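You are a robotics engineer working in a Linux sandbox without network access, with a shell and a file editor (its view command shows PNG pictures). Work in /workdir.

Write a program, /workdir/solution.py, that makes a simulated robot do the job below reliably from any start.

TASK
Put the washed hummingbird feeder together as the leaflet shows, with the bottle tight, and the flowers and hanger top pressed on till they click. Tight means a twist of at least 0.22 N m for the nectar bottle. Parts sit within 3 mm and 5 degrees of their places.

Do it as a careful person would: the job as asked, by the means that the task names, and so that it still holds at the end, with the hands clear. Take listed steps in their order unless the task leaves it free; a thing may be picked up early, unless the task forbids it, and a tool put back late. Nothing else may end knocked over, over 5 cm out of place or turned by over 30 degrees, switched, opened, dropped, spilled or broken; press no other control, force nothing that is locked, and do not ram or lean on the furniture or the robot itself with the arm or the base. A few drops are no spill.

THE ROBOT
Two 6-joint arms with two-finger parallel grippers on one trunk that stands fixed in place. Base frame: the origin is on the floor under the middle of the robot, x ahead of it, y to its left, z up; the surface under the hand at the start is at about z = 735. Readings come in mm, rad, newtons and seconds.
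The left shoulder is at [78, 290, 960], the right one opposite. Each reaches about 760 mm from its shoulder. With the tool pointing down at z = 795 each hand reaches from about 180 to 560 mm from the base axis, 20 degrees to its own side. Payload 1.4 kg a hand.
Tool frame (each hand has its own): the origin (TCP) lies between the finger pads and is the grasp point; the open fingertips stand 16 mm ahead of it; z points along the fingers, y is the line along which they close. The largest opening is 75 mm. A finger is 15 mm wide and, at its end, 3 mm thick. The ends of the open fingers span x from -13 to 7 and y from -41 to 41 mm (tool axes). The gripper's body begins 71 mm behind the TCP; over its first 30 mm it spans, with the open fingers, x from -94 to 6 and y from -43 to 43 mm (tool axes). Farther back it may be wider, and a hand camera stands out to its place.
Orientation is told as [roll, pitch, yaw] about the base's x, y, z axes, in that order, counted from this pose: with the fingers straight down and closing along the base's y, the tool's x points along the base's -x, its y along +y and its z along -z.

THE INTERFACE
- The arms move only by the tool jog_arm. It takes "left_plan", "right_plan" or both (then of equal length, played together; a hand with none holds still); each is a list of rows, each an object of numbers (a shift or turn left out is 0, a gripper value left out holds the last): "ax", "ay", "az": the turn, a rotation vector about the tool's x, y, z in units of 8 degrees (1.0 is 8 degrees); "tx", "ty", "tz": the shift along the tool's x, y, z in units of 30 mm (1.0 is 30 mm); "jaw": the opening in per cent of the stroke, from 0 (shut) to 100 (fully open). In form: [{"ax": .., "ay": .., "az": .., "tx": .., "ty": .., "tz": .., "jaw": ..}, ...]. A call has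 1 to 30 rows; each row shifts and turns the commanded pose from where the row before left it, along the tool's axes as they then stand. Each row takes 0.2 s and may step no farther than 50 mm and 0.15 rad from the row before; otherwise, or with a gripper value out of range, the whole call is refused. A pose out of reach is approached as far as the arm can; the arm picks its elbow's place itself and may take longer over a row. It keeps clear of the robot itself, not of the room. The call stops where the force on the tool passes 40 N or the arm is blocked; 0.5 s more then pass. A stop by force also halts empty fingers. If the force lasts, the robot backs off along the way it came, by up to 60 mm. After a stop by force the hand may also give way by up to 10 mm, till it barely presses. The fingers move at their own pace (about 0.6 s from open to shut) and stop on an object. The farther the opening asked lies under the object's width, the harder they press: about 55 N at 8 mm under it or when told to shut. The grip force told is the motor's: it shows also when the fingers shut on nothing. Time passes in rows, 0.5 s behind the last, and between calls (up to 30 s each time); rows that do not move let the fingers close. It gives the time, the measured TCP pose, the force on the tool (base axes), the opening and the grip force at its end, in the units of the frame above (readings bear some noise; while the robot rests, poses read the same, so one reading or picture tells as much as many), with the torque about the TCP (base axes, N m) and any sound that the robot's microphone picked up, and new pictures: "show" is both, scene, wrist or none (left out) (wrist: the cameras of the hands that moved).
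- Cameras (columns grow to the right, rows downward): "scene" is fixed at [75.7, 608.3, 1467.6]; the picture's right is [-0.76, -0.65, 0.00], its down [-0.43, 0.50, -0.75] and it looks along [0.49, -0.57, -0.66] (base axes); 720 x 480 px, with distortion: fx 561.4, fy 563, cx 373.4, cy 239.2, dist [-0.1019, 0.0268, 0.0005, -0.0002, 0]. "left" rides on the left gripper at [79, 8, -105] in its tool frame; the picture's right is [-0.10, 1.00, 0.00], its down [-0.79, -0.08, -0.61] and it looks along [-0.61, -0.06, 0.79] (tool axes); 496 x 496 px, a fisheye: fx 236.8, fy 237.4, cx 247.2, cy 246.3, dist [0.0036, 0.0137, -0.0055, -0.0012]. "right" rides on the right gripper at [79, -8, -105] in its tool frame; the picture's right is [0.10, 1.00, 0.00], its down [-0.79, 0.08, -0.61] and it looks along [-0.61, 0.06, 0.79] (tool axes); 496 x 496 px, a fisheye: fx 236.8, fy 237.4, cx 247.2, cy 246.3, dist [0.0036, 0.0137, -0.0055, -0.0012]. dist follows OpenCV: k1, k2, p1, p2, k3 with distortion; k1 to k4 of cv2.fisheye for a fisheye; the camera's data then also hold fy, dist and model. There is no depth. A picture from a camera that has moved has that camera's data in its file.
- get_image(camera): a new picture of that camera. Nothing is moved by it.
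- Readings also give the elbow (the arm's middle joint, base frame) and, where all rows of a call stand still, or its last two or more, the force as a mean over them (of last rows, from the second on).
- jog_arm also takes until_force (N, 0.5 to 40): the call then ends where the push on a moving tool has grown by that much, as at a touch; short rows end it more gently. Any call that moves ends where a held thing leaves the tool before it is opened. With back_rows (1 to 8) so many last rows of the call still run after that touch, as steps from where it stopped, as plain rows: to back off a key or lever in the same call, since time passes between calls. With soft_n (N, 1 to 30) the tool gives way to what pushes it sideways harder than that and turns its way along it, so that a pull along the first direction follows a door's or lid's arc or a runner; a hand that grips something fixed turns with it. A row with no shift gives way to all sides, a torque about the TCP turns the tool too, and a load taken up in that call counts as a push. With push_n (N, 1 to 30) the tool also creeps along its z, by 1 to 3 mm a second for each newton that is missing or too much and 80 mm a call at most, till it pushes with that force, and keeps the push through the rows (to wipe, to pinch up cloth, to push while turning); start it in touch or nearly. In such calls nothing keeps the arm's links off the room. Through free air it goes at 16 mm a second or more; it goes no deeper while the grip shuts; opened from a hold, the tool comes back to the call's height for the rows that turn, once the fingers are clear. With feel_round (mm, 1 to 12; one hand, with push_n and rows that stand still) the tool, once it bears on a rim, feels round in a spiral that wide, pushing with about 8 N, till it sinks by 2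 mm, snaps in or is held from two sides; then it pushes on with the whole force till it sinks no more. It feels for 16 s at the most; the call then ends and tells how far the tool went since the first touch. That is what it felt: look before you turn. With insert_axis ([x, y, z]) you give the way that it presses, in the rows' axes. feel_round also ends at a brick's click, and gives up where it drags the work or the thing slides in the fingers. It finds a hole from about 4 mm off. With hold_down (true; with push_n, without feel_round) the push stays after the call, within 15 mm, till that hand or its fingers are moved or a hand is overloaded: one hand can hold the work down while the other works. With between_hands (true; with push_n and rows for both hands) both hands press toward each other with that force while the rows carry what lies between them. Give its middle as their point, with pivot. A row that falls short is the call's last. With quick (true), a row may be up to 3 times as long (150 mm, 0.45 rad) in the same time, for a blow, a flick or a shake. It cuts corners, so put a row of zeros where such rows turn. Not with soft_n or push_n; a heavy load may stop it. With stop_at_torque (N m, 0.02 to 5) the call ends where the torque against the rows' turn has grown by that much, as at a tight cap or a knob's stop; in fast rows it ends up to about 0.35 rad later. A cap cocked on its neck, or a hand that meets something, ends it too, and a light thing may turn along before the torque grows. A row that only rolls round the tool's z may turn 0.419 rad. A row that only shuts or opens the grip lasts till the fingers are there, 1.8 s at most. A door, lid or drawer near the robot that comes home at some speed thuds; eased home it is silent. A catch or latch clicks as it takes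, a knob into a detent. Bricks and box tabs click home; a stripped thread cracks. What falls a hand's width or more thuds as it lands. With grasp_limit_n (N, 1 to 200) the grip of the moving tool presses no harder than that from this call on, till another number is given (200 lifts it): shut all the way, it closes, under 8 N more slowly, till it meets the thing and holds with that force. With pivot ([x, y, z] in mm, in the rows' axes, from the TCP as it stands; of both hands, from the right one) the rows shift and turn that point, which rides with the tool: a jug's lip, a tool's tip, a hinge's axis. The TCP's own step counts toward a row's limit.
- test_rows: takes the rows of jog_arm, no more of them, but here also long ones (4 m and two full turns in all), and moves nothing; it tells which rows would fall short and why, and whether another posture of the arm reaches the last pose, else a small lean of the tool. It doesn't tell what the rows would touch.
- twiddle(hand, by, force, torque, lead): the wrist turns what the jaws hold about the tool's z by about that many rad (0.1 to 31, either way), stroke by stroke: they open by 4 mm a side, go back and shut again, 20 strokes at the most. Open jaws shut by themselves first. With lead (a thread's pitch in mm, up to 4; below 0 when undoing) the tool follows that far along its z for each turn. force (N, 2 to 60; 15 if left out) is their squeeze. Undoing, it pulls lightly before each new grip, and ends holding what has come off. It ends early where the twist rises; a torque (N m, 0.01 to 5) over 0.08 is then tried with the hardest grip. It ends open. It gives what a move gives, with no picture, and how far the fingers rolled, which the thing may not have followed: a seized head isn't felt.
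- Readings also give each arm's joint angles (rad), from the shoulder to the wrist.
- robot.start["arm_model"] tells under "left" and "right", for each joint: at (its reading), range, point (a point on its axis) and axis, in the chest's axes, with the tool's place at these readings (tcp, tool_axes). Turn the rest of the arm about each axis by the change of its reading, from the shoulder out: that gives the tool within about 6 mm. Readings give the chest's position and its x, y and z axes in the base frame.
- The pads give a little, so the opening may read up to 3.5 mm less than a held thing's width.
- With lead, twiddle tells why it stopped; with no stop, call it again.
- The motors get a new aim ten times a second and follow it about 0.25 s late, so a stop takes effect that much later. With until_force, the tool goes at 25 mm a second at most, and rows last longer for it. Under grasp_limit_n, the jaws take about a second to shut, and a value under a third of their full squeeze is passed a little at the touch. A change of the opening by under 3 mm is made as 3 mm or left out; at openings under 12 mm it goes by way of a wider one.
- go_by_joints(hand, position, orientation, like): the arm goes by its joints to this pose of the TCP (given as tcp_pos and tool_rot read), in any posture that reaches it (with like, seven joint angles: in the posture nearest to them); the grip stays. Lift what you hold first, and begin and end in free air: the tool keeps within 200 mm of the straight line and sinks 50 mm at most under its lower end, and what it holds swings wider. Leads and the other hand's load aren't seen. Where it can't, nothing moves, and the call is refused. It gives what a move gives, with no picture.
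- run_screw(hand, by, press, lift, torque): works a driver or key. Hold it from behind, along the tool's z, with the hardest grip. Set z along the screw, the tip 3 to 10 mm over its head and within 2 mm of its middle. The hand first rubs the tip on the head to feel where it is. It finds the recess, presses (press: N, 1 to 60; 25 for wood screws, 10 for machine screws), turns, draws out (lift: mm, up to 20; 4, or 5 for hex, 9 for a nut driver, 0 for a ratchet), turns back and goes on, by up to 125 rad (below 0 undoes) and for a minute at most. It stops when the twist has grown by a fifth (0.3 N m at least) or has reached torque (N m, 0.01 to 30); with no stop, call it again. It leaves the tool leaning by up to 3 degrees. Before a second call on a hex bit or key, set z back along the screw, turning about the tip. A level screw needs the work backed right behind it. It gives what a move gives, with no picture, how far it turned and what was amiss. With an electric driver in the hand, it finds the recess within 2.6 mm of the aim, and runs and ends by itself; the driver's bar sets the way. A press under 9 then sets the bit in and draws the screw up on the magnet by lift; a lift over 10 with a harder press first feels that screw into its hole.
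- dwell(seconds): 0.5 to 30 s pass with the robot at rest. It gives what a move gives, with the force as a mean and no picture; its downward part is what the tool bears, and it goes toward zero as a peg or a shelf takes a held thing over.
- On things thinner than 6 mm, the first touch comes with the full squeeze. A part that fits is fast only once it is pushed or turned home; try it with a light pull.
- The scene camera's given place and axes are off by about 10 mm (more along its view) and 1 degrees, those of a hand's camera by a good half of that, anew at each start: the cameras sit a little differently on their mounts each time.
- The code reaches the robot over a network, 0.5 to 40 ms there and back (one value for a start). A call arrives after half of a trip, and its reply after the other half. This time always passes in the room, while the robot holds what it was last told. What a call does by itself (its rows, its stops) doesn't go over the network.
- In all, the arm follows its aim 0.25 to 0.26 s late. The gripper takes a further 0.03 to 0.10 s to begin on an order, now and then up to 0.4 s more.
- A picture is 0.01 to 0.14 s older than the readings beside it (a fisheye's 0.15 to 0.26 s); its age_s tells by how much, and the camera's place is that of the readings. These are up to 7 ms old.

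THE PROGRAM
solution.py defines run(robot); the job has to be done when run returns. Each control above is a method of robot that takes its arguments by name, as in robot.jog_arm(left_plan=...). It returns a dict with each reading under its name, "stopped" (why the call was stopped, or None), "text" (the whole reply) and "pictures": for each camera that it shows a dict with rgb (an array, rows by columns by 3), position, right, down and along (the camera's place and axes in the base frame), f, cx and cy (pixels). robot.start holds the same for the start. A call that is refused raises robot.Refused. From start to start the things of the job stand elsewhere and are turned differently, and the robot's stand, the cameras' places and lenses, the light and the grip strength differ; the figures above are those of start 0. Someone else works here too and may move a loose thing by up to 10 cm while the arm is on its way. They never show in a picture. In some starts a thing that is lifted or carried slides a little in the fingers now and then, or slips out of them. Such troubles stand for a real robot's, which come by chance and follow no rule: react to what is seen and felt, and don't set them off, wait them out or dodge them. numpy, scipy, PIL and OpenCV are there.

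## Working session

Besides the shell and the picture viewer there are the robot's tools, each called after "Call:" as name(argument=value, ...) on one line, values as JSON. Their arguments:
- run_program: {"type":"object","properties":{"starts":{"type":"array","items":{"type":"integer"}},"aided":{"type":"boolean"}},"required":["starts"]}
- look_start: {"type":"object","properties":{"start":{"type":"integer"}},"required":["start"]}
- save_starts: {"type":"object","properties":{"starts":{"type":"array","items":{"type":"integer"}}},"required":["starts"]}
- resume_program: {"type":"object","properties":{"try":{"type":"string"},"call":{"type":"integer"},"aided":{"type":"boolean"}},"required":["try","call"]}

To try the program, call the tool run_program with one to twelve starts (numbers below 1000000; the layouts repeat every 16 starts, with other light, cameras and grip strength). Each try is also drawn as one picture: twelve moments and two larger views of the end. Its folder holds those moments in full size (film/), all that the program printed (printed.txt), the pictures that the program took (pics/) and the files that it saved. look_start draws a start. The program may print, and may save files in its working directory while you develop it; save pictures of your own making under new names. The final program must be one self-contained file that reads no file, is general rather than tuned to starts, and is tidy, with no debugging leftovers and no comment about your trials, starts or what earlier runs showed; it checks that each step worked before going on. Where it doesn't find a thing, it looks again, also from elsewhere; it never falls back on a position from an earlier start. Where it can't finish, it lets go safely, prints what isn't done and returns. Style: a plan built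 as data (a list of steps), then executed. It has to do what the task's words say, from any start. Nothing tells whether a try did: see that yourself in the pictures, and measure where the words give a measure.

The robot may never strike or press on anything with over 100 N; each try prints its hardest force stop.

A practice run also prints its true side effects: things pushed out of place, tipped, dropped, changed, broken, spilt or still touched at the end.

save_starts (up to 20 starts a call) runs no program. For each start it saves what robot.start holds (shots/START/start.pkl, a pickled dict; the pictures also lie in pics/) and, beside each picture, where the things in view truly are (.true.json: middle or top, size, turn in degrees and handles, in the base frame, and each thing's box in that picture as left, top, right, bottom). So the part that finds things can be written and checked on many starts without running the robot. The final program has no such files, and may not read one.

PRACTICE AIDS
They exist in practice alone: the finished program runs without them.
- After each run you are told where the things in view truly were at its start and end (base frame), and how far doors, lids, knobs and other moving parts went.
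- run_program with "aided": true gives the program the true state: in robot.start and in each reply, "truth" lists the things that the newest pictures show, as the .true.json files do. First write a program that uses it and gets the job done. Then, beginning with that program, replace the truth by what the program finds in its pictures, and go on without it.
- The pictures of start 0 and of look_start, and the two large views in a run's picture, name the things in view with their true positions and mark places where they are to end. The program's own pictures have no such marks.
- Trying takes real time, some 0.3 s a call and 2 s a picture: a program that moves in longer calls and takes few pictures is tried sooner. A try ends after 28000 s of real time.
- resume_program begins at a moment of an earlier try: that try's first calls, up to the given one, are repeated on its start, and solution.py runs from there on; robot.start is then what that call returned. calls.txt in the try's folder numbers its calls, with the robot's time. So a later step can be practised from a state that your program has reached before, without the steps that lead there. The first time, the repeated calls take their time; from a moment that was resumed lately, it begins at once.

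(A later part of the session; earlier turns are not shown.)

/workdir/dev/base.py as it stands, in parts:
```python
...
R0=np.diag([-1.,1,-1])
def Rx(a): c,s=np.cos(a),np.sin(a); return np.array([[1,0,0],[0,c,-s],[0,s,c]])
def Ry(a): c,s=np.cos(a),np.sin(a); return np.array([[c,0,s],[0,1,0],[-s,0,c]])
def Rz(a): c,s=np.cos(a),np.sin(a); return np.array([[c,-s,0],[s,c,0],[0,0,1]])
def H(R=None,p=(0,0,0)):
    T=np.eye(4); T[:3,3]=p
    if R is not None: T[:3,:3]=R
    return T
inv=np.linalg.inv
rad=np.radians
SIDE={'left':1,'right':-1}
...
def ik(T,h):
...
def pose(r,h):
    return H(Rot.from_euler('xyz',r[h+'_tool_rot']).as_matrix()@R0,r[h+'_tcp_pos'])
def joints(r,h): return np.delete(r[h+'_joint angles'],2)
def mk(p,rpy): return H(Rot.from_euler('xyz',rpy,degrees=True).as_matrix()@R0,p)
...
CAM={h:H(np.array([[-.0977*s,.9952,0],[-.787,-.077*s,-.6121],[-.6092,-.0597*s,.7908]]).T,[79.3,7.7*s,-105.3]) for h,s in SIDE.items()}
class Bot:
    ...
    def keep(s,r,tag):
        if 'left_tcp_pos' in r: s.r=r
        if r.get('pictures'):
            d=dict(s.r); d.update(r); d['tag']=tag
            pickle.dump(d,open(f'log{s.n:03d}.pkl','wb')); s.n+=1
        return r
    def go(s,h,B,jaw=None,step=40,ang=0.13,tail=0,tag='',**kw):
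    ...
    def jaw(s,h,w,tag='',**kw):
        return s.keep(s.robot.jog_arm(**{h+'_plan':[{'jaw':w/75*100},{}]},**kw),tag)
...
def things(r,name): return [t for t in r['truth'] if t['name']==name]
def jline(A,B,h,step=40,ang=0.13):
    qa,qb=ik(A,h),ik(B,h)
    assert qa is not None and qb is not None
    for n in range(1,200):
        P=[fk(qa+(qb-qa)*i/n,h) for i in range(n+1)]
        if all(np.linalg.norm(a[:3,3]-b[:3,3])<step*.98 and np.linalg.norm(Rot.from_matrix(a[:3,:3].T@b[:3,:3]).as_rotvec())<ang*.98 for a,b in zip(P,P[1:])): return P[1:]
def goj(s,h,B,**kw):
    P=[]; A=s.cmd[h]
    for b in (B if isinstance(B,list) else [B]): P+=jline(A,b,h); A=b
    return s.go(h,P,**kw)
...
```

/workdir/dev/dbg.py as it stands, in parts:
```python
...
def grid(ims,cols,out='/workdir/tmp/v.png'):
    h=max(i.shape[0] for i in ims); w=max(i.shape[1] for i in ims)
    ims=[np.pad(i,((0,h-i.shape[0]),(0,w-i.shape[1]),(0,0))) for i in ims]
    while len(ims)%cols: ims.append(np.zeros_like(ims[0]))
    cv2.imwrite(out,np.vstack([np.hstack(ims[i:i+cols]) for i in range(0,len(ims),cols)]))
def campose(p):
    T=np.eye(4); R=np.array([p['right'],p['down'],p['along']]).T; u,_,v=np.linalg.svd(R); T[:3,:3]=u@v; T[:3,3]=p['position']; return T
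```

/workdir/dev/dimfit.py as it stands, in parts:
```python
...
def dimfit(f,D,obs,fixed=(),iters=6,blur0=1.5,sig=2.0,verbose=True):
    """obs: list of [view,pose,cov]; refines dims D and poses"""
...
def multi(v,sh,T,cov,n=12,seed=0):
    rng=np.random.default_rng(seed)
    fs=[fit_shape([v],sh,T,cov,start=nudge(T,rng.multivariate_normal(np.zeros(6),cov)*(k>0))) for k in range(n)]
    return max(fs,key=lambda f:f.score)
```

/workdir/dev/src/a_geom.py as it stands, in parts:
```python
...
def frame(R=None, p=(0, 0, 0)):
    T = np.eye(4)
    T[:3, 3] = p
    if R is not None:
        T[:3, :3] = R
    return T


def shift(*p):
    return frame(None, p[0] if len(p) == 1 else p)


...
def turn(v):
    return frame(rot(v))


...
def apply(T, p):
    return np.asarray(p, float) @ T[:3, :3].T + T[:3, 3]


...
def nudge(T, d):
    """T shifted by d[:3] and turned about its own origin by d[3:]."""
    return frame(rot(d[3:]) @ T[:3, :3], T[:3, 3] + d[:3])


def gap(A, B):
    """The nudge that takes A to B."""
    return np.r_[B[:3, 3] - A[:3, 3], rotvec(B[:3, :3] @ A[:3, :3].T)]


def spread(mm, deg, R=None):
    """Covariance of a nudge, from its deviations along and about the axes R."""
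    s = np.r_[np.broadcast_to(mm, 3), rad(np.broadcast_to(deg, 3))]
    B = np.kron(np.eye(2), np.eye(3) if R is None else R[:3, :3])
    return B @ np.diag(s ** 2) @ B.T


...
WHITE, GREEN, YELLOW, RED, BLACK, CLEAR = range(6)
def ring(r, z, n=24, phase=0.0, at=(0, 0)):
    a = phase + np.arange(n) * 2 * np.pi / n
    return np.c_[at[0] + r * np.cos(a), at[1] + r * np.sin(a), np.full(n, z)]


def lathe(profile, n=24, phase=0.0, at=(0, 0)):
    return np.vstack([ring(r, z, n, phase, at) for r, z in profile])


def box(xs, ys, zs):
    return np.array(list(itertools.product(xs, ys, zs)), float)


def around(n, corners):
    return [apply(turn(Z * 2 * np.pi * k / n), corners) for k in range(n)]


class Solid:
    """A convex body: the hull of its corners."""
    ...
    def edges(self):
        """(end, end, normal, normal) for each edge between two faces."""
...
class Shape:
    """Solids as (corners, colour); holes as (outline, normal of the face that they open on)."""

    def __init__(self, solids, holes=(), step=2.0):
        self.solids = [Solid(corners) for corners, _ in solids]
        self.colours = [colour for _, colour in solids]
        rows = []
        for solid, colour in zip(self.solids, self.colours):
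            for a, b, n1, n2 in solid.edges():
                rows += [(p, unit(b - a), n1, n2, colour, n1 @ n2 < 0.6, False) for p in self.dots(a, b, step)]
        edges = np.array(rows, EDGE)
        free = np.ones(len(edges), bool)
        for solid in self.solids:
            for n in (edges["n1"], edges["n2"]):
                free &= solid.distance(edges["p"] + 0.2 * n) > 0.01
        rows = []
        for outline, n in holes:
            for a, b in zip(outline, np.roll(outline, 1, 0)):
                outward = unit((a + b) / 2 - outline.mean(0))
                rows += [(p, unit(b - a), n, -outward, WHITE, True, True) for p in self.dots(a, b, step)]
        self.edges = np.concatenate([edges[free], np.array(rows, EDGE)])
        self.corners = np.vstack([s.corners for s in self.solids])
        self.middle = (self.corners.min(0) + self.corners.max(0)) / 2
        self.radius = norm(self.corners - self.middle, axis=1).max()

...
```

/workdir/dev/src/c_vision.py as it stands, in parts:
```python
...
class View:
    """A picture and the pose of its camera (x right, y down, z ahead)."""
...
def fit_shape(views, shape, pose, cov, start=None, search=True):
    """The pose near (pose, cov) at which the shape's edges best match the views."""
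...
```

View /workdir/tmp/v.png

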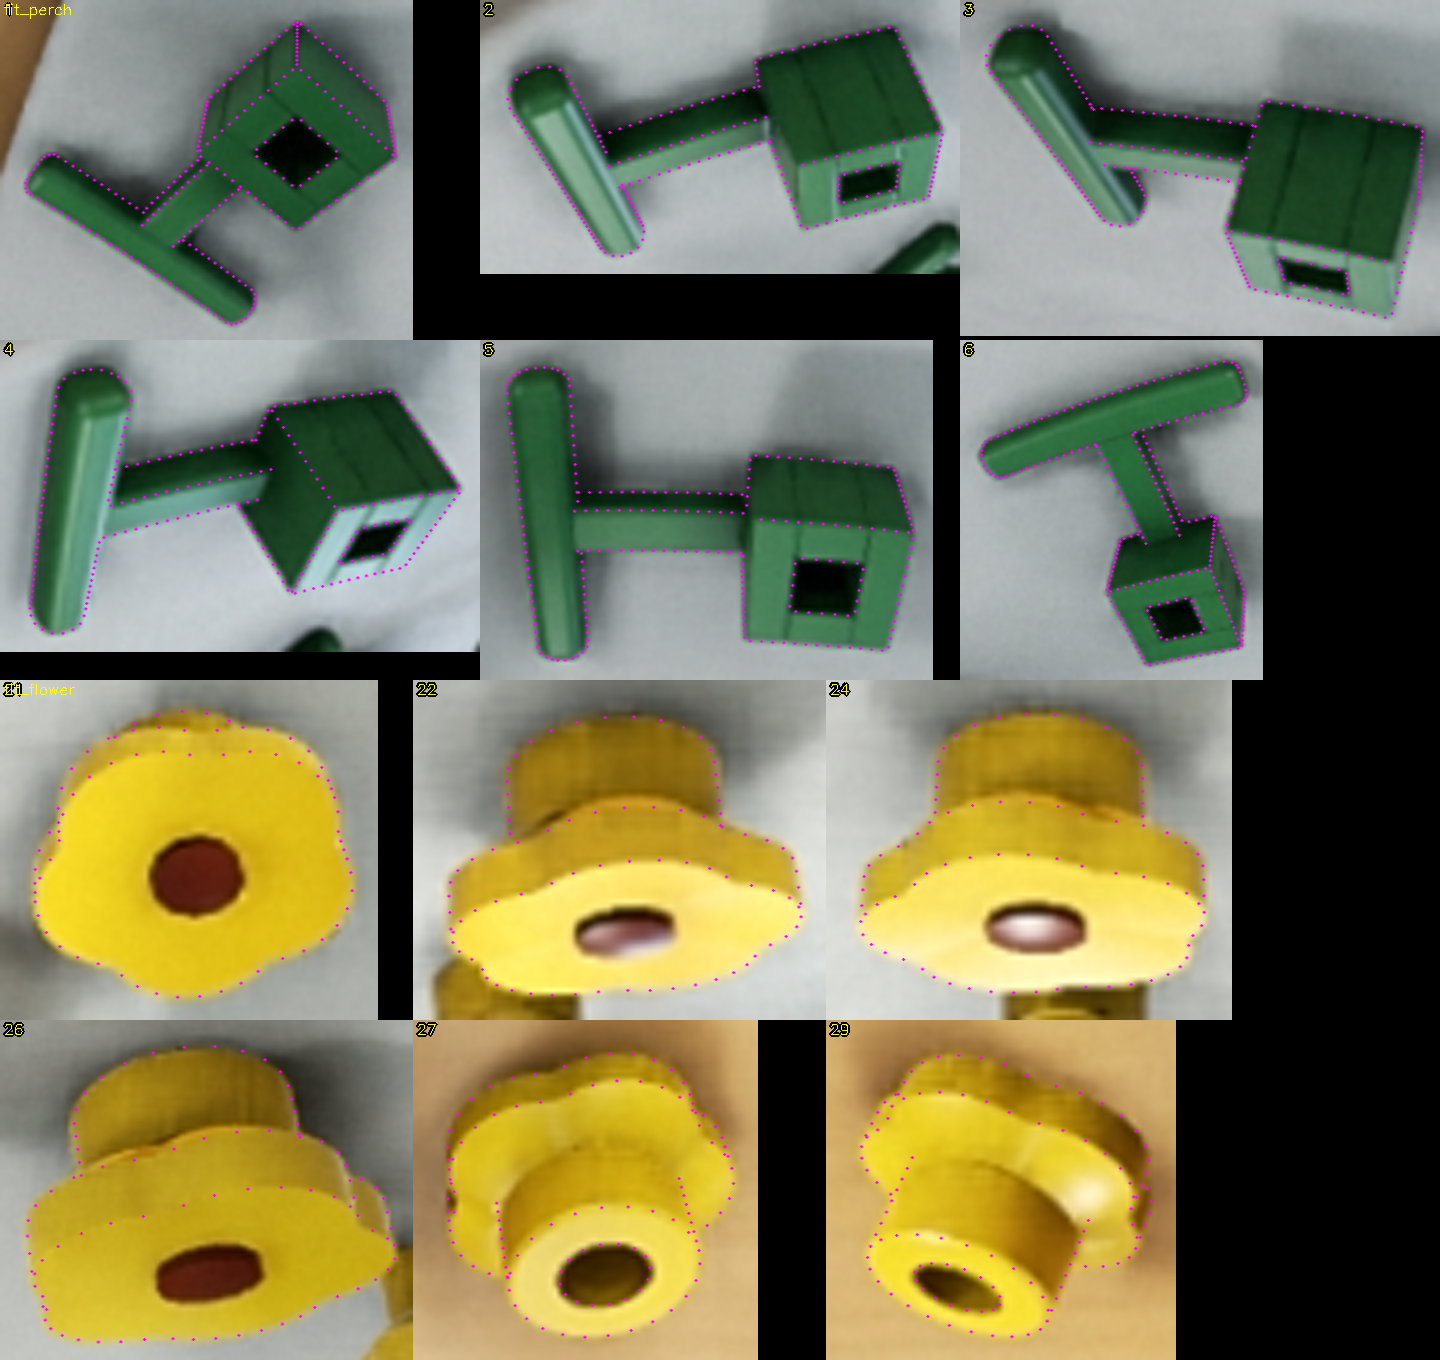

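View /workdir/tmp/v2.png

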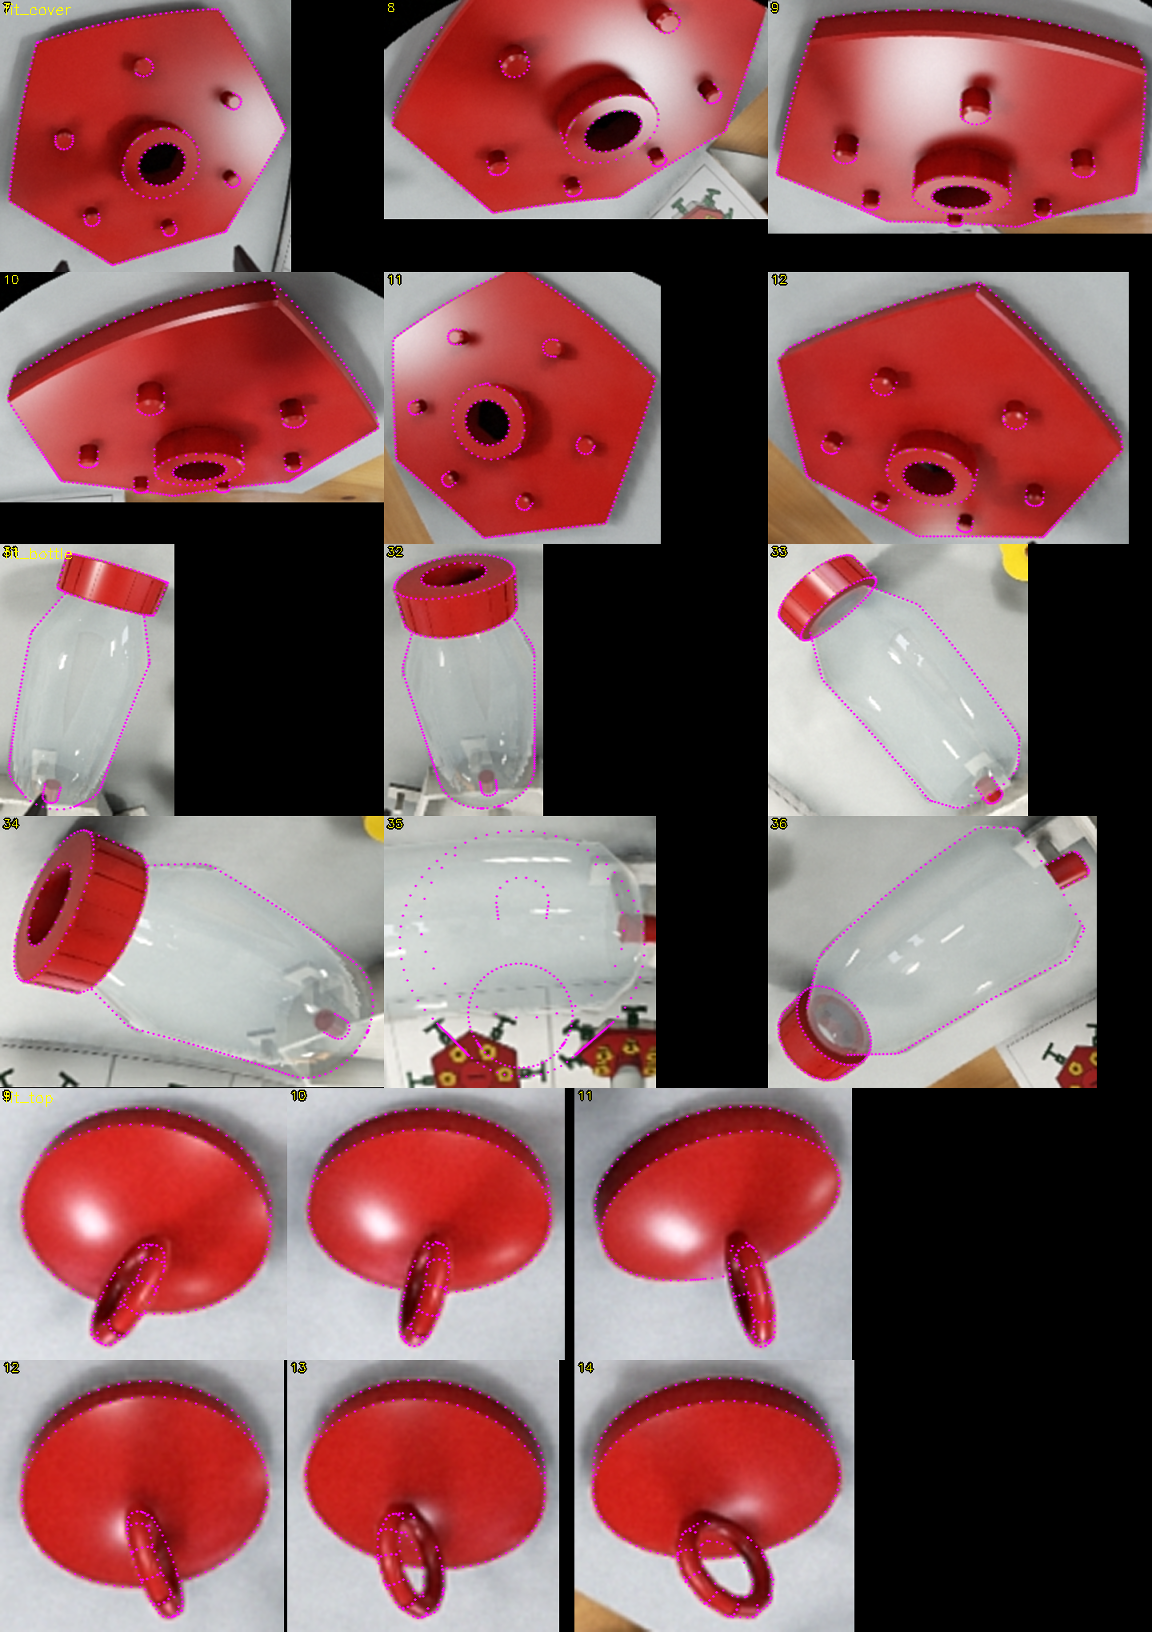

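```bash
cd /workdir
cat > solution.py <<'E'
import sys; sys.path.insert(0,'/workdir/dev')
from base import *
def run(robot):
    b=Bot(robot); rng=np.random.default_rng(1); r=robot.start
    home={h:mk([280,s*420,980],[0,0,0]) for h,s in SIDE.items()}
    b.goj('right',home['right']); b.goj('left',home['left'])
    dish=np.array(things(r,'nectar dish')[0]['centre'])
    for h,s in SIDE.items():
        out=[]
        while len(out)<45:
            p=np.array([rng.uniform(330,620),s*rng.uniform(-80,380),rng.uniform(850,960)])
            az=np.arctan2(p[1]-s*300,p[0]-60)
            R=Rz(az)@Ry(-rad(rng.uniform(-25,60)))@Rx(rad(rng.uniform(-45,45)))@Rz(rad(rng.uniform(-110,110)))@R0
            T=H(R,p)
            pts=(T@np.array([[0,41,16,1],[0,-41,16,1],[79,0,-85,1],[-94,43,-71,1],[-94,-43,-71,1]]).T).T
            if pts[:,2].min()<845 or pts[:,0].max()>660 or ik(T,h) is None: continue
            c=inv(T@CAM[h])@np.r_[dish,1]
            if c[2]<0 or c[1]>-0.0*c[2] or np.hypot(c[0],c[1])>1.0*c[2]: continue
            out.append(T)
        for T in out:
            P=jline(b.cmd[h],T,h)
            if min((x@np.array([[0,41,16,1],[0,-41,16,1],[79,0,-85,1],[-94,43,-71,1],[-94,-43,-71,1]]).T)[2].min() for x in P)<830 or max(x[0,3] for x in P)>660:
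                b.goj(h,mk([400,s*200,980],[0,-20,0]))
            b.goj(h,T,tail=2,show='wrist',tag='cal')
        T=mk([470,s*230,880],[0,8,0]); b.goj(h,mk([400,s*200,980],[0,-20,0])); b.goj(h,T)
        for w in (75,60,45,30,15,0):
            b.jaw(h,w); b.go(h,T,tail=2,show='wrist',tag='jaw')
        b.jaw(h,75); b.goj(h,home[h])
    for a,o in (('left','right'),('right','left')):
        s=SIDE[a]
        A=mk([400,s*140,930],[0,-25,-s*75]); 
        b.goj(a,A)
        for yaw,w in ((0,75),(45,75),(90,75),(-45,75),(-90,75),(0,0),(90,0)):
            B=H(Rz(rad(yaw))@R0,[400,-s*40,880])
            if ik(B,o) is None: print('no',yaw); continue
            b.goj(o,B,jaw=w/.75,tail=4); b.keep(robot.get_image(camera=a),'other')
        b.goj(o,home[o],jaw=100); b.goj(a,home[a])
E
```

```text
(no output)
```

Call:
run_program(starts=[9,14], aided=true)

```text
start 9: the program ran to its end; ended at 408 s after 154 calls; force stops 0; side effects: none; picture: runs/006_start9/film.png
truly, at the start (base frame, mm): nectar dish middle [600.0, -10.0, 773.0], turned -90.0 degrees; feeder cover middle [640.0, 235.0, 758.0], turned -90.0 degrees; perch middle [518.0, 305.0, 754.0], turned 180.0 degrees; perch middle [349.0, 221.0, 742.0], turned -91.0 degrees; perch middle [491.0, 176.0, 754.0], turned 83.0 degrees; perch middle [446.0, 305.0, 754.0], turned 180.0 degrees; perch middle [537.0, 396.0, 742.0], turned 52.0 degrees; perch middle [387.0, -127.0, 747.0], turned 90.0 degrees; feeding flower middle [522.0, -137.0, 755.0], turned 24.0 degrees; feeding flower middle [578.0, -415.0, 743.0], turned -112.0 degrees; feeding flower middle [419.0, -405.0, 743.0], turned 132.0 degrees; feeding flower middle [489.0, -413.0, 743.0], turned -126.0 degrees;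 feeding flower middle [407.0, -294.0, 755.0], turned 70.0 degrees; feeding flower middle [713.0, -233.0, 755.0], turned 162.0 degrees; nectar bottle middle [619.0, -212.0, 774.0], turned -46.0 degrees; hanger top middle [697.0, -334.0, 769.0], turned 112.0 degrees
truly, at the end (base frame, mm): nectar dish middle [600.0, -10.0, 773.0], turned -90.0 degrees; feeder cover middle [640.0, 235.0, 758.0], turned -90.0 degrees; perch middle [518.0, 305.0, 754.0], turned 180.0 degrees; perch middle [349.0, 221.0, 742.0], turned -91.0 degrees; perch middle [491.0, 176.0, 754.0], turned 83.0 degrees; perch middle [446.0, 305.0, 754.0], turned 180.0 degrees; perch middle [537.0, 396.0, 742.0], turned 52.0 degrees; perch middle [387.0, -127.0, 747.0], turned 90.0 degrees; feeding flower middle [522.0, -137.0, 755.0], turned 24.0 degrees; feeding flower middle [578.0, -415.0, 743.0], turned -112.0 degrees; feeding flower middle [419.0, -405.0, 743.0], turned 132.0 degrees; feeding flower middle [489.0, -413.0, 743.0], turned -126.0 degrees; feeding flower middle [407.0, -294.0, 755.0], turned 70.0 degrees; feeding flower middle [713.0, -233.0, 755.0], turned 162.0 degrees; nectar bottle middle [619.0, -212.0, 774.0], turned -46.0 degrees; hanger top middle [697.0, -334.0, 769.0], turned 112.0 degrees
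no -90
no 90
no 90

start 14: the program ran to its end; ended at 400 s after 153 calls; force stops 0; side effects: none; picture: runs/006_start14/film.png
truly, at the start (base frame, mm): nectar dish middle [600.0, 90.0, 773.0], turned -90.0 degrees; feeder cover middle [676.0, 413.0, 758.0], turned -179.0 degrees; perch middle [502.0, 433.0, 754.0], turned -3.0 degrees; perch middle [518.0, 330.0, 754.0], turned -180.0 degrees; perch middle [581.0, 230.0, 754.0], turned -166.0 degrees; perch middle [446.0, 405.0, 754.0], turned -180.0 degrees; perch middle [446.0, 330.0, 754.0], turned -180.0 degrees; perch middle [358.0, 275.0, 742.0], turned -134.0 degrees; feeding flower middle [471.0, -46.0, 755.0], turned -16.0 degrees; feeding flower middle [394.0, -115.0, 746.0], turned 69.0 degrees; feeding flower middle [715.0, -189.0, 755.0], turned 79.0 degrees; feeding flower middle [388.0, -266.0, 743.0], turned 179.0 degrees; feeding flower middle [551.0, -163.0, 755.0], turned -176.0 degrees; feeding flower middle [530.0, -259.0, 755.0], turned -134.0 degrees; nectar bottle middle [590.0, -96.0, 774.0], turned 35.0 degrees; hanger top middle [635.0, -229.0, 769.0], turned -35.0 degrees
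truly, at the end (base frame, mm): nectar dish middle [600.0, 90.0, 773.0], turned -90.0 degrees; feeder cover middle [676.0, 413.0, 758.0], turned -179.0 degrees; perch middle [502.0, 433.0, 754.0], turned -3.0 degrees; perch middle [518.0, 330.0, 754.0], turned -180.0 degrees; perch middle [581.0, 230.0, 754.0], turned -166.0 degrees; perch middle [446.0, 405.0, 754.0], turned -180.0 degrees; perch middle [446.0, 330.0, 754.0], turned -180.0 degrees; perch middle [358.0, 275.0, 742.0], turned -134.0 degrees; feeding flower middle [471.0, -46.0, 755.0], turned -16.0 degrees; feeding flower middle [394.0, -115.0, 746.0], turned 69.0 degrees; feeding flower middle [715.0, -189.0, 755.0], turned 79.0 degrees; feeding flower middle [388.0, -266.0, 743.0], turned 179.0 degrees; feeding flower middle [551.0, -163.0, 755.0], turned -176.0 degrees; feeding flower middle [530.0, -259.0, 755.0], turned -134.0 degrees; nectar bottle middle [590.0, -96.0, 774.0], turned 35.0 degrees; hanger top middle [635.0, -229.0, 769.0], turned -35.0 degrees
no -90
no 90
no 90
```

```bash
cd /workdir; cat > dev/src/b_parts.py <<'E'
from a_geom import *  # dev

# The parts. Each has its origin at the middle of its underside, with z up as it is assembled.

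HEX = 1 / np.cos(np.pi / 6)
PEG_RADIUS, PEG_TOP, TAB_TOP, DISH_RIM, POST_TOP = 80.0, 19.0, 3.0, 25.0, 52.5
PIN_RADIUS, PIN_TOP, COVER_TOP, COLLAR_TOP = 47.1, 18.0, 10.0, 22.0
BOTTLE_SHOULDER, BOTTLE_TOP = 122.0, 134.0


def make_dish():
    inner, outer = 61.6, 65.1
    wall = np.array([[r, s * r * np.tan(np.pi / 6), z] for r in (inner, outer) for s in (-1, 1) for z in (0, DISH_RIM)])
    solids = [lathe([(inner * HEX, 0), (inner * HEX, 3)], 6, np.pi / 6),
              lathe([(10.9, 3), (10.9, POST_TOP - 1), (9.9, POST_TOP)])]
    solids += around(6, wall) + around(6, box((outer, 90), (-7.9, 7.9), (0, TAB_TOP)))
    solids += around(6, box((PEG_RADIUS - 2.8, PEG_RADIUS + 2.8), (-2.8, 2.8), (TAB_TOP, PEG_TOP)))
    return Shape([(s, WHITE) for s in solids], step=2.5)


def make_cover():
    solids = [lathe([(69 * HEX, 0), (69 * HEX, COVER_TOP - 1.1), (67.8 * HEX, COVER_TOP)], 6, np.pi / 6),
              lathe([(19.1, COVER_TOP), (19.1, COLLAR_TOP)], 32)]
    solids += around(6, lathe([(4, COVER_TOP), (4, PIN_TOP - 0.8), (3.2, PIN_TOP)], 16, at=(PIN_RADIUS, 0)))
    return Shape([(s, RED) for s in solids], [(ring(11.6, COLLAR_TOP), Z)], step=2.5)


def make_perch():
    bar = apply(shift(29.8, 0, 2.9) @ turn(X * np.pi / 2), lathe([(2.4, -19), (3.2, -18.2), (3.2, 18.2), (2.4, 19)], 16))
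    solids = [box((-7.9, 7.9), (-7.9, 7.9), (0, 15)), box((7.9, 29.8), (-2.7, 2.7), (0.2, 4.7)), bar]
    holes = [(ring(3.5 * 2 ** 0.5, z, 4, np.pi / 4), n) for z, n in ((15, Z), (0, -Z))]
    return Shape([(s, GREEN) for s in solids], holes, step=1.2)


def make_flower():
    solids = [lathe([(8.9, 0), (8.9, 11.8)])] + around(5, lathe([(8.3, 11.8), (8.3, 16.3)], 36, at=(6.25, 0)))
    return Shape([(s, YELLOW) for s in solids], [(ring(4.25, 0), -Z), (ring(4.4, 16.3), Z)], step=1.2)


def make_bottle():
    solids = [(lathe([(21, 0), (21, 15)], 32), RED),
              (lathe([(4.7, BOTTLE_SHOULDER), (4.7, BOTTLE_TOP - 1), (3.7, BOTTLE_TOP)], 16), RED),
              (lathe([(16, 15), (27, 36.5), (27, 112), (20.3, BOTTLE_SHOULDER)], 32), CLEAR)]
    return Shape(solids, [(ring(11.5, 0), -Z)])


def make_hanger():
    hoop = [apply(shift(0, 0, 29.6) @ turn(Y * k * np.pi / 6) @ shift(9.6, 0, 0), ring(2.2, 0, 12)) for k in range(13)]
    solids = [lathe([(27, 0), (27, 7.3), (17.6, 13.4), (5, 19)], 40)] + [np.vstack(pair) for pair in zip(hoop, hoop[1:])]
    return Shape([(s, RED) for s in solids], step=1.5, seam=0.12)


SHAPES = {"dish": make_dish(), "cover": make_cover(), "perch": make_perch(),
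          "flower": make_flower(), "bottle": make_bottle(), "hanger": make_hanger()}
E
sed -i 's/def __init__(self, solids, holes=(), step=2.0):/def __init__(self, solids, holes=(), step=2.0, seam=0.01):/; s/0.2 \* n) > 0.01/0.2 * n) > seam/' dev/src/a_geom.py
cat >> dev/dbg.py <<'E'
KIND={'nectar dish':'dish','feeder cover':'cover','perch':'perch','feeding flower':'flower','nectar bottle':'bottle','hanger top':'hanger'}
def truepose(t):
    from a_geom import shift,turn,Z,X,rad
    from b_parts import SHAPES
    return shift(t['centre'])@turn(Z*rad(t['yaw']))@turn(X*rad(t['tilt']))@shift(-SHAPES[KIND[t['name']]].middle)
def compose(items):
    """one Shape from placed shapes"""
    import copy
    from a_geom import Shape,Solid,apply
    s=Shape.__new__(Shape); s.solids=[]; s.colours=[]; E=[]
    for sh,T in items:
        s.solids+=[Solid(apply(T,x.corners)) for x in sh.solids]; s.colours+=sh.colours
        e=sh.edges.copy(); e['p']=apply(T,e['p'])
        for k in ('along','n1','n2'): e[k]=e[k]@T[:3,:3].T
        E.append(e)
    s.edges=np.concatenate(E); return s
E
cat > tmp/cal1.py <<'E'
import sys; sys.path[:0]=['/workdir/dev']
from dimfit import *
from b_parts import *
import base
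run=sys.argv[1]; out=[]
d0=pickle.load(open(f'runs/{run}/log000.pkl','rb'))
dishT=truepose([t for t in d0['truth'] if t['name']=='nectar dish'][0])
items=[(SHAPES[KIND[t['name']]],inv(dishT)@truepose(t)) for t in d0['truth'] if t['tilt']==0 and t['name'] in('nectar dish','feeder cover','perch')]
comp=compose(items)
for f in sorted(glob.glob(f'runs/{run}/log*.pkl')):
    d=pickle.load(open(f,'rb'))
    if d['tag']!='cal': continue
    h,p=list(d['pictures'].items())[0]; v=View(p,campose(p))
    cov=spread(12,4)
    F=multi(v,SHAPES['dish'],dishT,cov,12)
    F2=fit_shape([v],comp,dishT,cov,start=F.pose,search=False)
    out.append(dict(h=h,q=base.joints(d,h),tool=base.pose(d,h),cam=v.pose,true=dishT@inv(F.pose)@v.pose,true2=dishT@inv(F2.pose)@v.pose,score=F.score,n=F.count,cov=F.cov,dish=dishT,fit=F.pose,f=f))
    g=gap(v.pose,out[-1]['true'])
    if len(out)%6==0: print(h,round(F.score,2),F.count,round(F2.score,2),g[:3].round(1),np.degrees(g[3:]).round(1),gap(F.pose,F2.pose)[:3].round(1),np.degrees(gap(F.pose,F2.pose)[3:]).round(1))
pickle.dump(out,open(f'tmp/cal_{run}.pkl','wb'))
E
python3 tmp/cal1.py 006_start9 & python3 tmp/cal1.py 006_start14 >/dev/null; wait; python3 - <<'E'
import sys; sys.path[:0]=['/workdir/dev']
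from dbg import *
ims=[]
for f in sorted(glob.glob('runs/006_start9/log*.pkl')):
    d=pickle.load(open(f,'rb'))
    if d['tag']=='other':
        h,p=list(d['pictures'].items())[0]
        im=(255*(p['rgb'][:400,50:450,::-1]/255.)**.6).astype(np.uint8).copy(); cv2.putText(im,f[-7:-4]+h,(3,14),0,.5,(0,255,255)); ims.append(im)
grid(ims,4)
E
```

```text
left 0.47 400 0.56 [ 8.2  3.6 13.3] [-3.   5.4 -0.6] [-1.7  0.6  0.6] [-0.1  1.  -0.5]
left 0.56 400 0.6 [ 11.7  14.9 -10.7] [2.  5.  0.5] [-0.3  0.4  0. ] [ 0.3  0.3 -0. ]
left 0.35 400 0.52 [ 3.2 15.2 11.3] [2.7 4.9 0.4] [-0.1  0.1 -0.4] [ 0.1  0.6 -0.2]
left 0.55 400 0.59 [-4.3 10.   5.2] [0.9 5.5 0.1] [-0.3  0.4  0.2] [-0.1  0.4 -0.1]
left 0.4 400 0.51 [-3.2 13.4 -3.1] [2.7 4.  0.2] [-1.1  0.8  0.2] [0.  0.3 0.2]
left 0.64 400 0.65 [-3.7 15.8 -1.4] [2.7 4.8 0.1] [-0.1  0.1  0. ] [-0.   0.1  0.1]
left 0.54 400 0.55 [-0.8 17.2 -2.3] [ 1.9  5.5 -0. ] [-0.4  0.4  0.2] [0.1 0.1 0.1]
right 0.57 400 0.63 [ 4.3  9.3 -5.5] [-2.5  1.1  1.1] [-0.4 -0.1  0. ] [-0.3  0.5  0.2]
right 0.68 400 0.69 [ 4.8  9.5 -6.1] [-1.8  1.  -0.9] [-0.2 -0.3  0.2] [-0.3  0.2 -0. ]
right 0.46 400 0.56 [ 1.3  2.7 -3.5] [-1.3  0.4 -0.9] [-0.8 -0.4  0.1] [-0.3  0.4  0.1]
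right 0.67 400 0.66 [ 4.6  7.4 -6.8] [-1.9  0.7 -0.8] [-0.2 -0.1  0.1] [-0.2  0.2  0. ]
right 0.41 400 0.48 [ 0.3  7.8 -6.5] [-1.4  1.8  0.1] [ 1.4  1.8 -0.5] [ 0.2 -0.  -0.1]
right 0.42 400 0.5 [-2.4  7.8 -1.2] [-1.6  2.5  0.3] [-0.2 -0.9  0.3] [-0.3  0.1 -0.2]
right 0.48 400 0.56 [ 4.6  6.8 -2.6] [-2.   1.4  0.3] [ 0.5  0.5 -0.8] [-0.5  0.4  0.1]
right 0.43 400 0.54 [ 2.3  5.6 -2.7] [-0.8  1.4 -0.9] [-1.9 -1.2  0.7] [-0.2  0.4  0.1]
```

View /workdir/tmp/v.png

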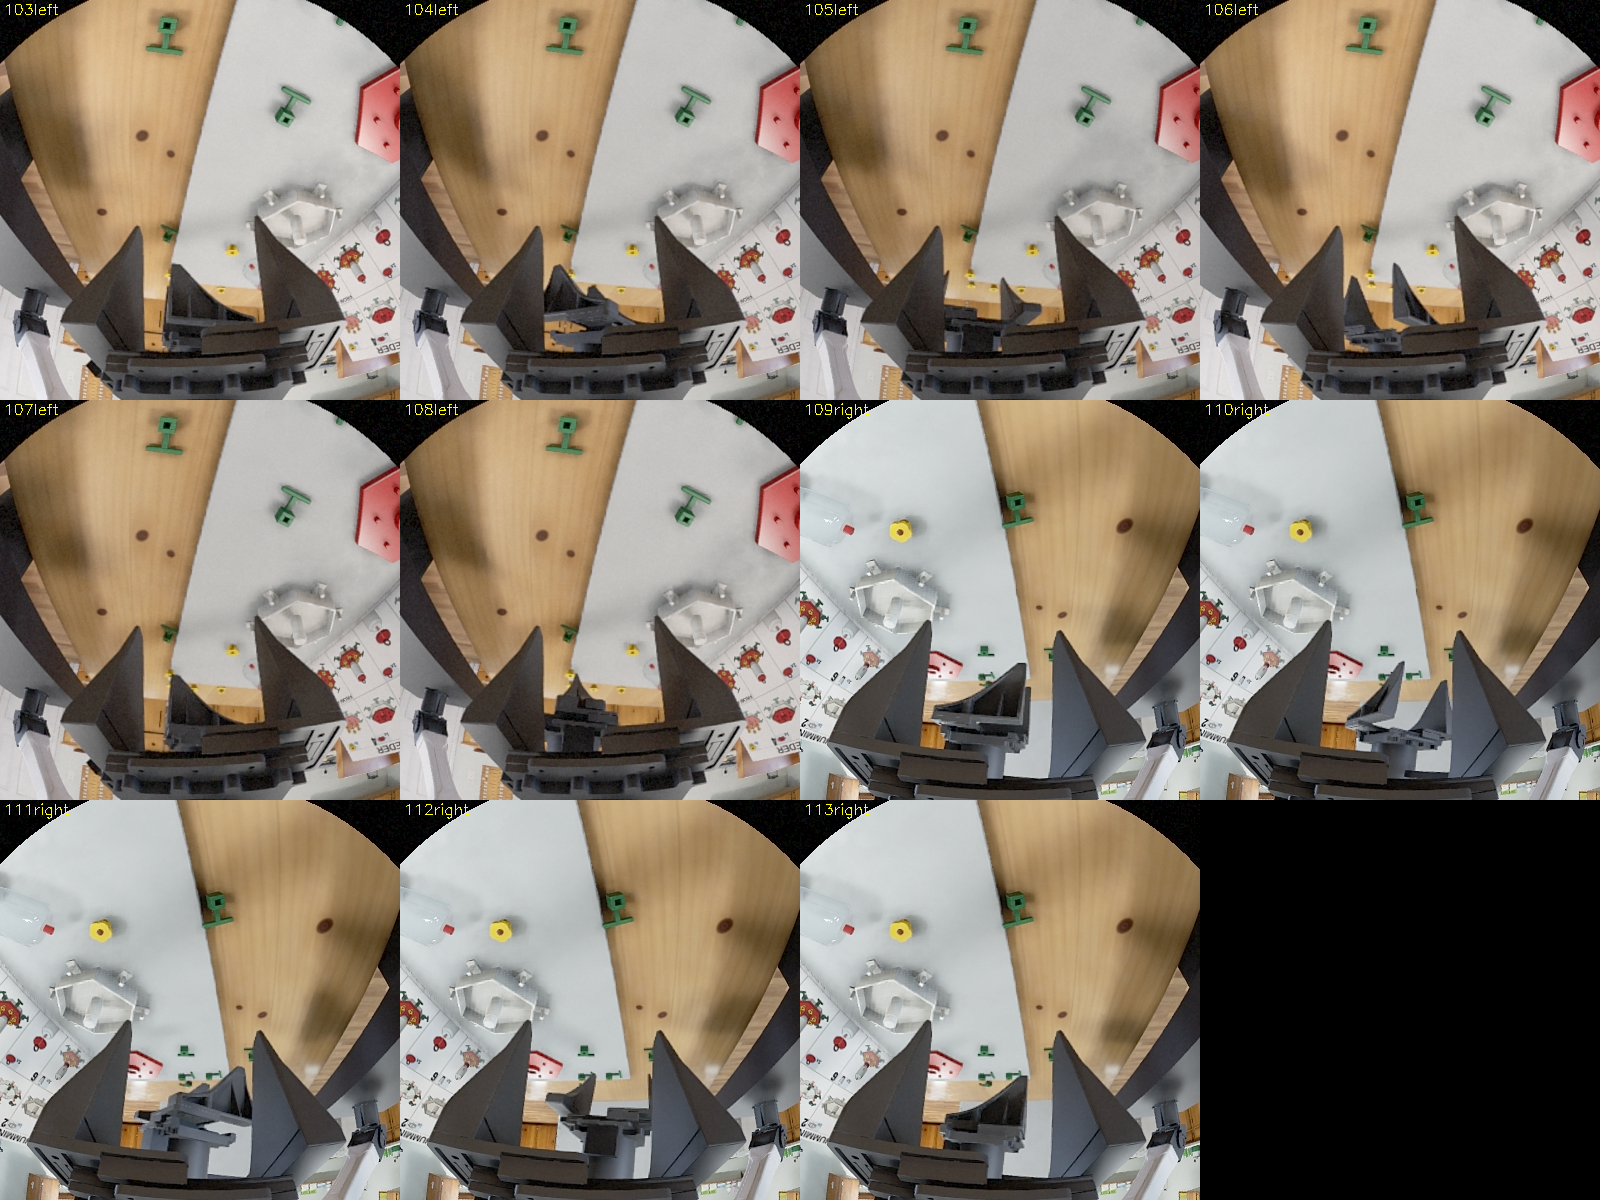

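```bash
cd /workdir; cat > tmp/cal2.py <<'E'
import sys; sys.path[:0]=['/workdir/dev']
from dbg import *
from a_geom import *
import base
from base import Rx,Ry,Rz,SIDE,CAM
from scipy.optimize import least_squares
np.set_printoptions(linewidth=200,suppress=True,precision=2)
def chain(q,h):
    s=SIDE[h]; P=[];A=[]
    p=np.array([60,s*300,960.]); P.append(p); A.append(-s*Z)
    R=Rz(-s*q[0]); p=p+R@[20.4,0,0]; P.append(p); A.append(R@Y)
    R=R@Ry(q[1]); p=p+R@[0,0,264]; P.append(p); A.append(R@Y)
    R=R@Ry(q[2]); p=p+R@[-59.9,0,245]; P.append(p); A.append(R@Y)
    R=R@Ry(q[3]); p=p+R@[0.4,0,74.5]; P.append(p); A.append(-s*R@X)
    R=R@Rx(-s*(q[4]-np.pi/2)); P.append(p); A.append(-s*R@Z)
    R=R@Rz(-s*q[5])
    return np.array(P),np.array(A),frame(R,p+R@[44,0,165.7])
def torque(q,h):
    P,A,T=chain(q,h)
    ms=[(1.47,(P[1]+P[2])/2,1),(.98,(P[2]+P[3])/2,2),(.47,(P[3]+P[4])/2,3),(.4,P[4],4),(.7,apply(T,[-30,0,-90]),5)]
    return np.array([sum(m*9.81*np.cross((c-P[j])/1000,-Z)@A[j] for m,c,k in ms if k>=j) for j in range(6)])
for run in ['006_start9','006_start14']:
  O=pickle.load(open(f'tmp/cal_{run}.pkl','rb'))
  for h in SIDE:
    obs=[o for o in O if o['h']==h and o['score']>.4]
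    for o in obs:
        o['q2']=base.ik(o['cam']@inv(CAM[h]),h)
        if o['q2'] is None: o['q2']=o['q']
        o['q2']=o['q']; o['tau']=torque(o['q'],h)
    def res(x,mode):
        r=[]
        for o in obs:
            dq=rad(x[:6])+(rad(x[12:18])*o['tau'] if mode>0 else 0)+(rad(x[18:24])*np.tanh(o['tau']/0.1) if mode>1 else 0)
            C=chain(o['q2']+dq,h)[2]@nudge(CAM[h],np.r_[x[6:9],rad(x[9:12])])
            g=gap(nudge(o['dish'],np.r_[x[24:27],rad(x[27:30])]),C@inv(o['true2'])@o['dish'])
            r.append(np.r_[g[:3],np.degrees(g[3:])*3])
        return np.r_[np.ravel(r),x[:12]*.1,x[12:24]*.1,x[24:27]*.5,x[27:30]*3]
    for mode in range(3):
        s=least_squares(res,np.zeros(30),args=(mode,),loss='soft_l1'); r=s.fun[:-30].reshape(-1,6)/[1,1,1,3,3,3]
        print(run,h,len(obs),'mode',mode,'rms',r.std(0),'\n   off',s.x[:6],'mount',s.x[6:12],'dish',s.x[24:],'\n   comp',s.x[12:18],'lash',s.x[18:24])
print(np.array([o['tau'] for o in obs])[:8])
E
python3 tmp/cal2.py
```

```text
006_start9 left 36 mode 0 rms [1.22 1.24 0.97 0.21 0.22 0.2 ] 
   off [-0.37  0.37  0.01  4.58 -0.59  0.26] mount [ 4.64  0.37 -9.94  0.15  0.33 -0.49] dish [-16.99   0.2    2.97  -0.31   0.29   0.37] 
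   comp [ 0. -0. -0.  0. -0. -0.] lash [-0. -0. -0.  0.  0. -0.]
006_start9 left 36 mode 1 rms [1.06 1.11 0.63 0.17 0.19 0.16] 
   off [-0.2  -0.57  0.07  4.72 -0.54  0.25] mount [ 4.36  0.36 -8.24  0.15  0.39 -0.48] dish [-19.79   0.44   1.02  -0.06   0.58   0.23] 
   comp [-0.    0.06  0.04  0.45  1.14  2.25] lash [ 0. -0.  0. -0.  0. -0.]
006_start9 left 36 mode 2 rms [0.88 1.06 0.62 0.15 0.18 0.14] 
   off [-0.19 -0.3   0.19  4.62 -0.5   0.22] mount [ 4.49  0.38 -8.11  0.15  0.37 -0.48] dish [-19.72   0.48   0.81  -0.02   0.55   0.22] 
   comp [-0.    0.06 -0.01  0.28  0.5  -0.73] lash [-0.   -0.3   0.19  0.26  0.19  0.35]
006_start9 right 44 mode 0 rms [0.87 1.49 0.79 0.12 0.23 0.17] 
   off [0.71 0.37 0.27 0.76 2.24 1.16] mount [ 0.48  0.66  4.33 -0.54  0.   -0.34] dish [-5.37 -1.19 -3.22  0.11  0.59  0.  ] 
   comp [ 0.  0.  0. -0. -0. -0.] lash [-0.  0.  0.  0. -0. -0.]
006_start9 right 44 mode 1 rms [0.68 1.29 0.53 0.1  0.13 0.15] 
   off [ 0.75 -0.85  0.41  1.07  2.3   1.1 ] mount [-0.09  0.66  4.8  -0.54  0.05 -0.3 ] dish [-6.87 -1.49 -0.59 -0.01  0.58  0.03] 
   comp [0.   0.06 0.   0.33 0.2  1.87] lash [-0. -0. -0. -0.  0.  0.]
006_start9 right 44 mode 2 rms [0.51 1.28 0.53 0.1  0.12 0.15] 
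   off [ 0.77 -0.4   0.33  0.96  2.31  1.1 ] mount [-0.02  0.66  4.64 -0.52  0.05 -0.31] dish [-7.17 -1.6  -1.14 -0.06  0.61  0.05] 
   comp [-0.    0.06 -0.04  0.23  0.2   0.37] lash [-0.   -0.4   0.33  0.19  0.01  0.21]
006_start14 left 12 mode 0 rms [1.29 1.03 0.6  0.14 0.21 0.24] 
   off [-1.44  0.3   0.3   2.77 -3.19  1.02] mount [-5.35 -1.6  -0.19 -0.05  0.06  1.77] dish [-10.76  -0.31  -0.03  -0.17   0.12   0.49] 
   comp [-0. -0. -0. -0.  0. -0.] lash [ 0. -0.  0.  0. -0.  0.]
006_start14 left 12 mode 1 rms [0.97 1.17 0.46 0.1  0.13 0.18] 
   off [-1.51 -0.26  0.31  2.8  -3.19  1.  ] mount [-4.78 -1.63  3.8  -0.13  0.02  1.9 ] dish [-8.96 -0.3  -0.24 -0.07  0.11  0.48] 
   comp [-0.    0.03 -0.08  0.9   1.05  1.57] lash [-0. -0. -0. -0.  0.  0.]
006_start14 left 12 mode 2 rms [0.93 1.14 0.45 0.09 0.13 0.18] 
   off [-1.5  -0.16  0.19  1.5  -3.21  0.98] mount [-4.84 -1.61  3.54 -0.13  0.02  1.88] dish [-9.32 -0.28 -0.24 -0.08  0.12  0.46] 
   comp [-0.    0.04 -0.08  0.88  0.35 -2.56] lash [ 0.   -0.16  0.19  1.26  0.15  0.51]
006_start14 right 21 mode 0 rms [0.81 1.2  0.71 0.14 0.24 0.16] 
   off [-0.06  0.2   0.2   0.4   0.63  2.32] mount [-2.31  2.14 -2.9   0.06 -0.19 -1.97] dish [-1.4  -0.97 -0.96  0.34  0.46  0.01] 
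   comp [-0.  0. -0. -0. -0.  0.] lash [-0. -0. -0. -0. -0. -0.]
006_start14 right 21 mode 1 rms [0.72 1.07 0.51 0.15 0.16 0.15] 
   off [-0.01 -0.72  0.44  0.42  0.7   2.35] mount [-2.19  2.16 -2.38  0.16 -0.23 -2.01] dish [-1.91 -1.17  0.12  0.25  0.42 -0.  ] 
   comp [-0.    0.06 -0.05  0.38 -0.05  2.42] lash [ 0.  0.  0.  0.  0. -0.]
006_start14 right 21 mode 2 rms [0.68 1.07 0.51 0.14 0.16 0.15] 
   off [ 0.   -0.41  0.26  0.44  0.71  2.36] mount [-2.23  2.17 -2.44  0.15 -0.24 -2.01] dish [-2.27 -1.28  0.11  0.24  0.44 -0.01] 
   comp [ 0.    0.07 -0.05  0.38 -0.46 -0.26] lash [ 0.   -0.41  0.26 -0.01  0.13  0.3 ]
[[ 0.   10.05  5.59  1.08  0.18  0.07]
 [ 0.   10.93  6.03  1.05  0.01  0.05]
 [ 0.    9.24  5.31  1.03  0.12 -0.01]
 [ 0.   11.46  5.79  0.77  0.03  0.02]
 [ 0.   13.15  5.32  0.22 -0.35  0.03]
 [ 0.   12.79  5.72  0.64  0.32 -0.07]
 [ 0.   12.45  5.56  0.56 -0.4   0.07]
 [ 0.    9.98  5.64  0.82  0.15 -0.06]]
```

```bash
cd /workdir
python3 - <<'E'
import sys; sys.path[:0]=['/workdir/dev']
from dbg import *
ims=[]
for f in sorted(glob.glob('runs/006_start9/log*.pkl')):
    d=pickle.load(open(f,'rb'))
    if d['tag']=='jaw' and 'left' in d['pictures']:
        print(f,d['left_width'])
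        p=d['pictures']['left']
        if len(ims)<4 and d['left_width'] not in(0,): pass
        im=(255*(p['rgb'][195:400,110:430,::-1]/255.)**.6).astype(np.uint8).copy(); ims.append(cv2.resize(im,None,fx=2.4,fy=2.4,interpolation=cv2.INTER_CUBIC))
ims=[ims[i] for i in (0,3,4,5)]
for n in (103,109):
    d=pickle.load(open(f'runs/006_start9/log{n}.pkl','rb')); h,p=list(d['pictures'].items())[0]
    im=(255*(p['rgb'][250:352,180:340,::-1]/255.)**.6).astype(np.uint8).copy(); ims.append(cv2.resize(im,None,fx=4.8,fy=4.8,interpolation=cv2.INTER_CUBIC))
grid(ims,2)
E
```

```text
runs/006_start9/log046.pkl 75.0
runs/006_start9/log047.pkl 59.9
runs/006_start9/log048.pkl 45.1
runs/006_start9/log049.pkl 30.0
runs/006_start9/log050.pkl 15.1
runs/006_start9/log051.pkl 0.0
```

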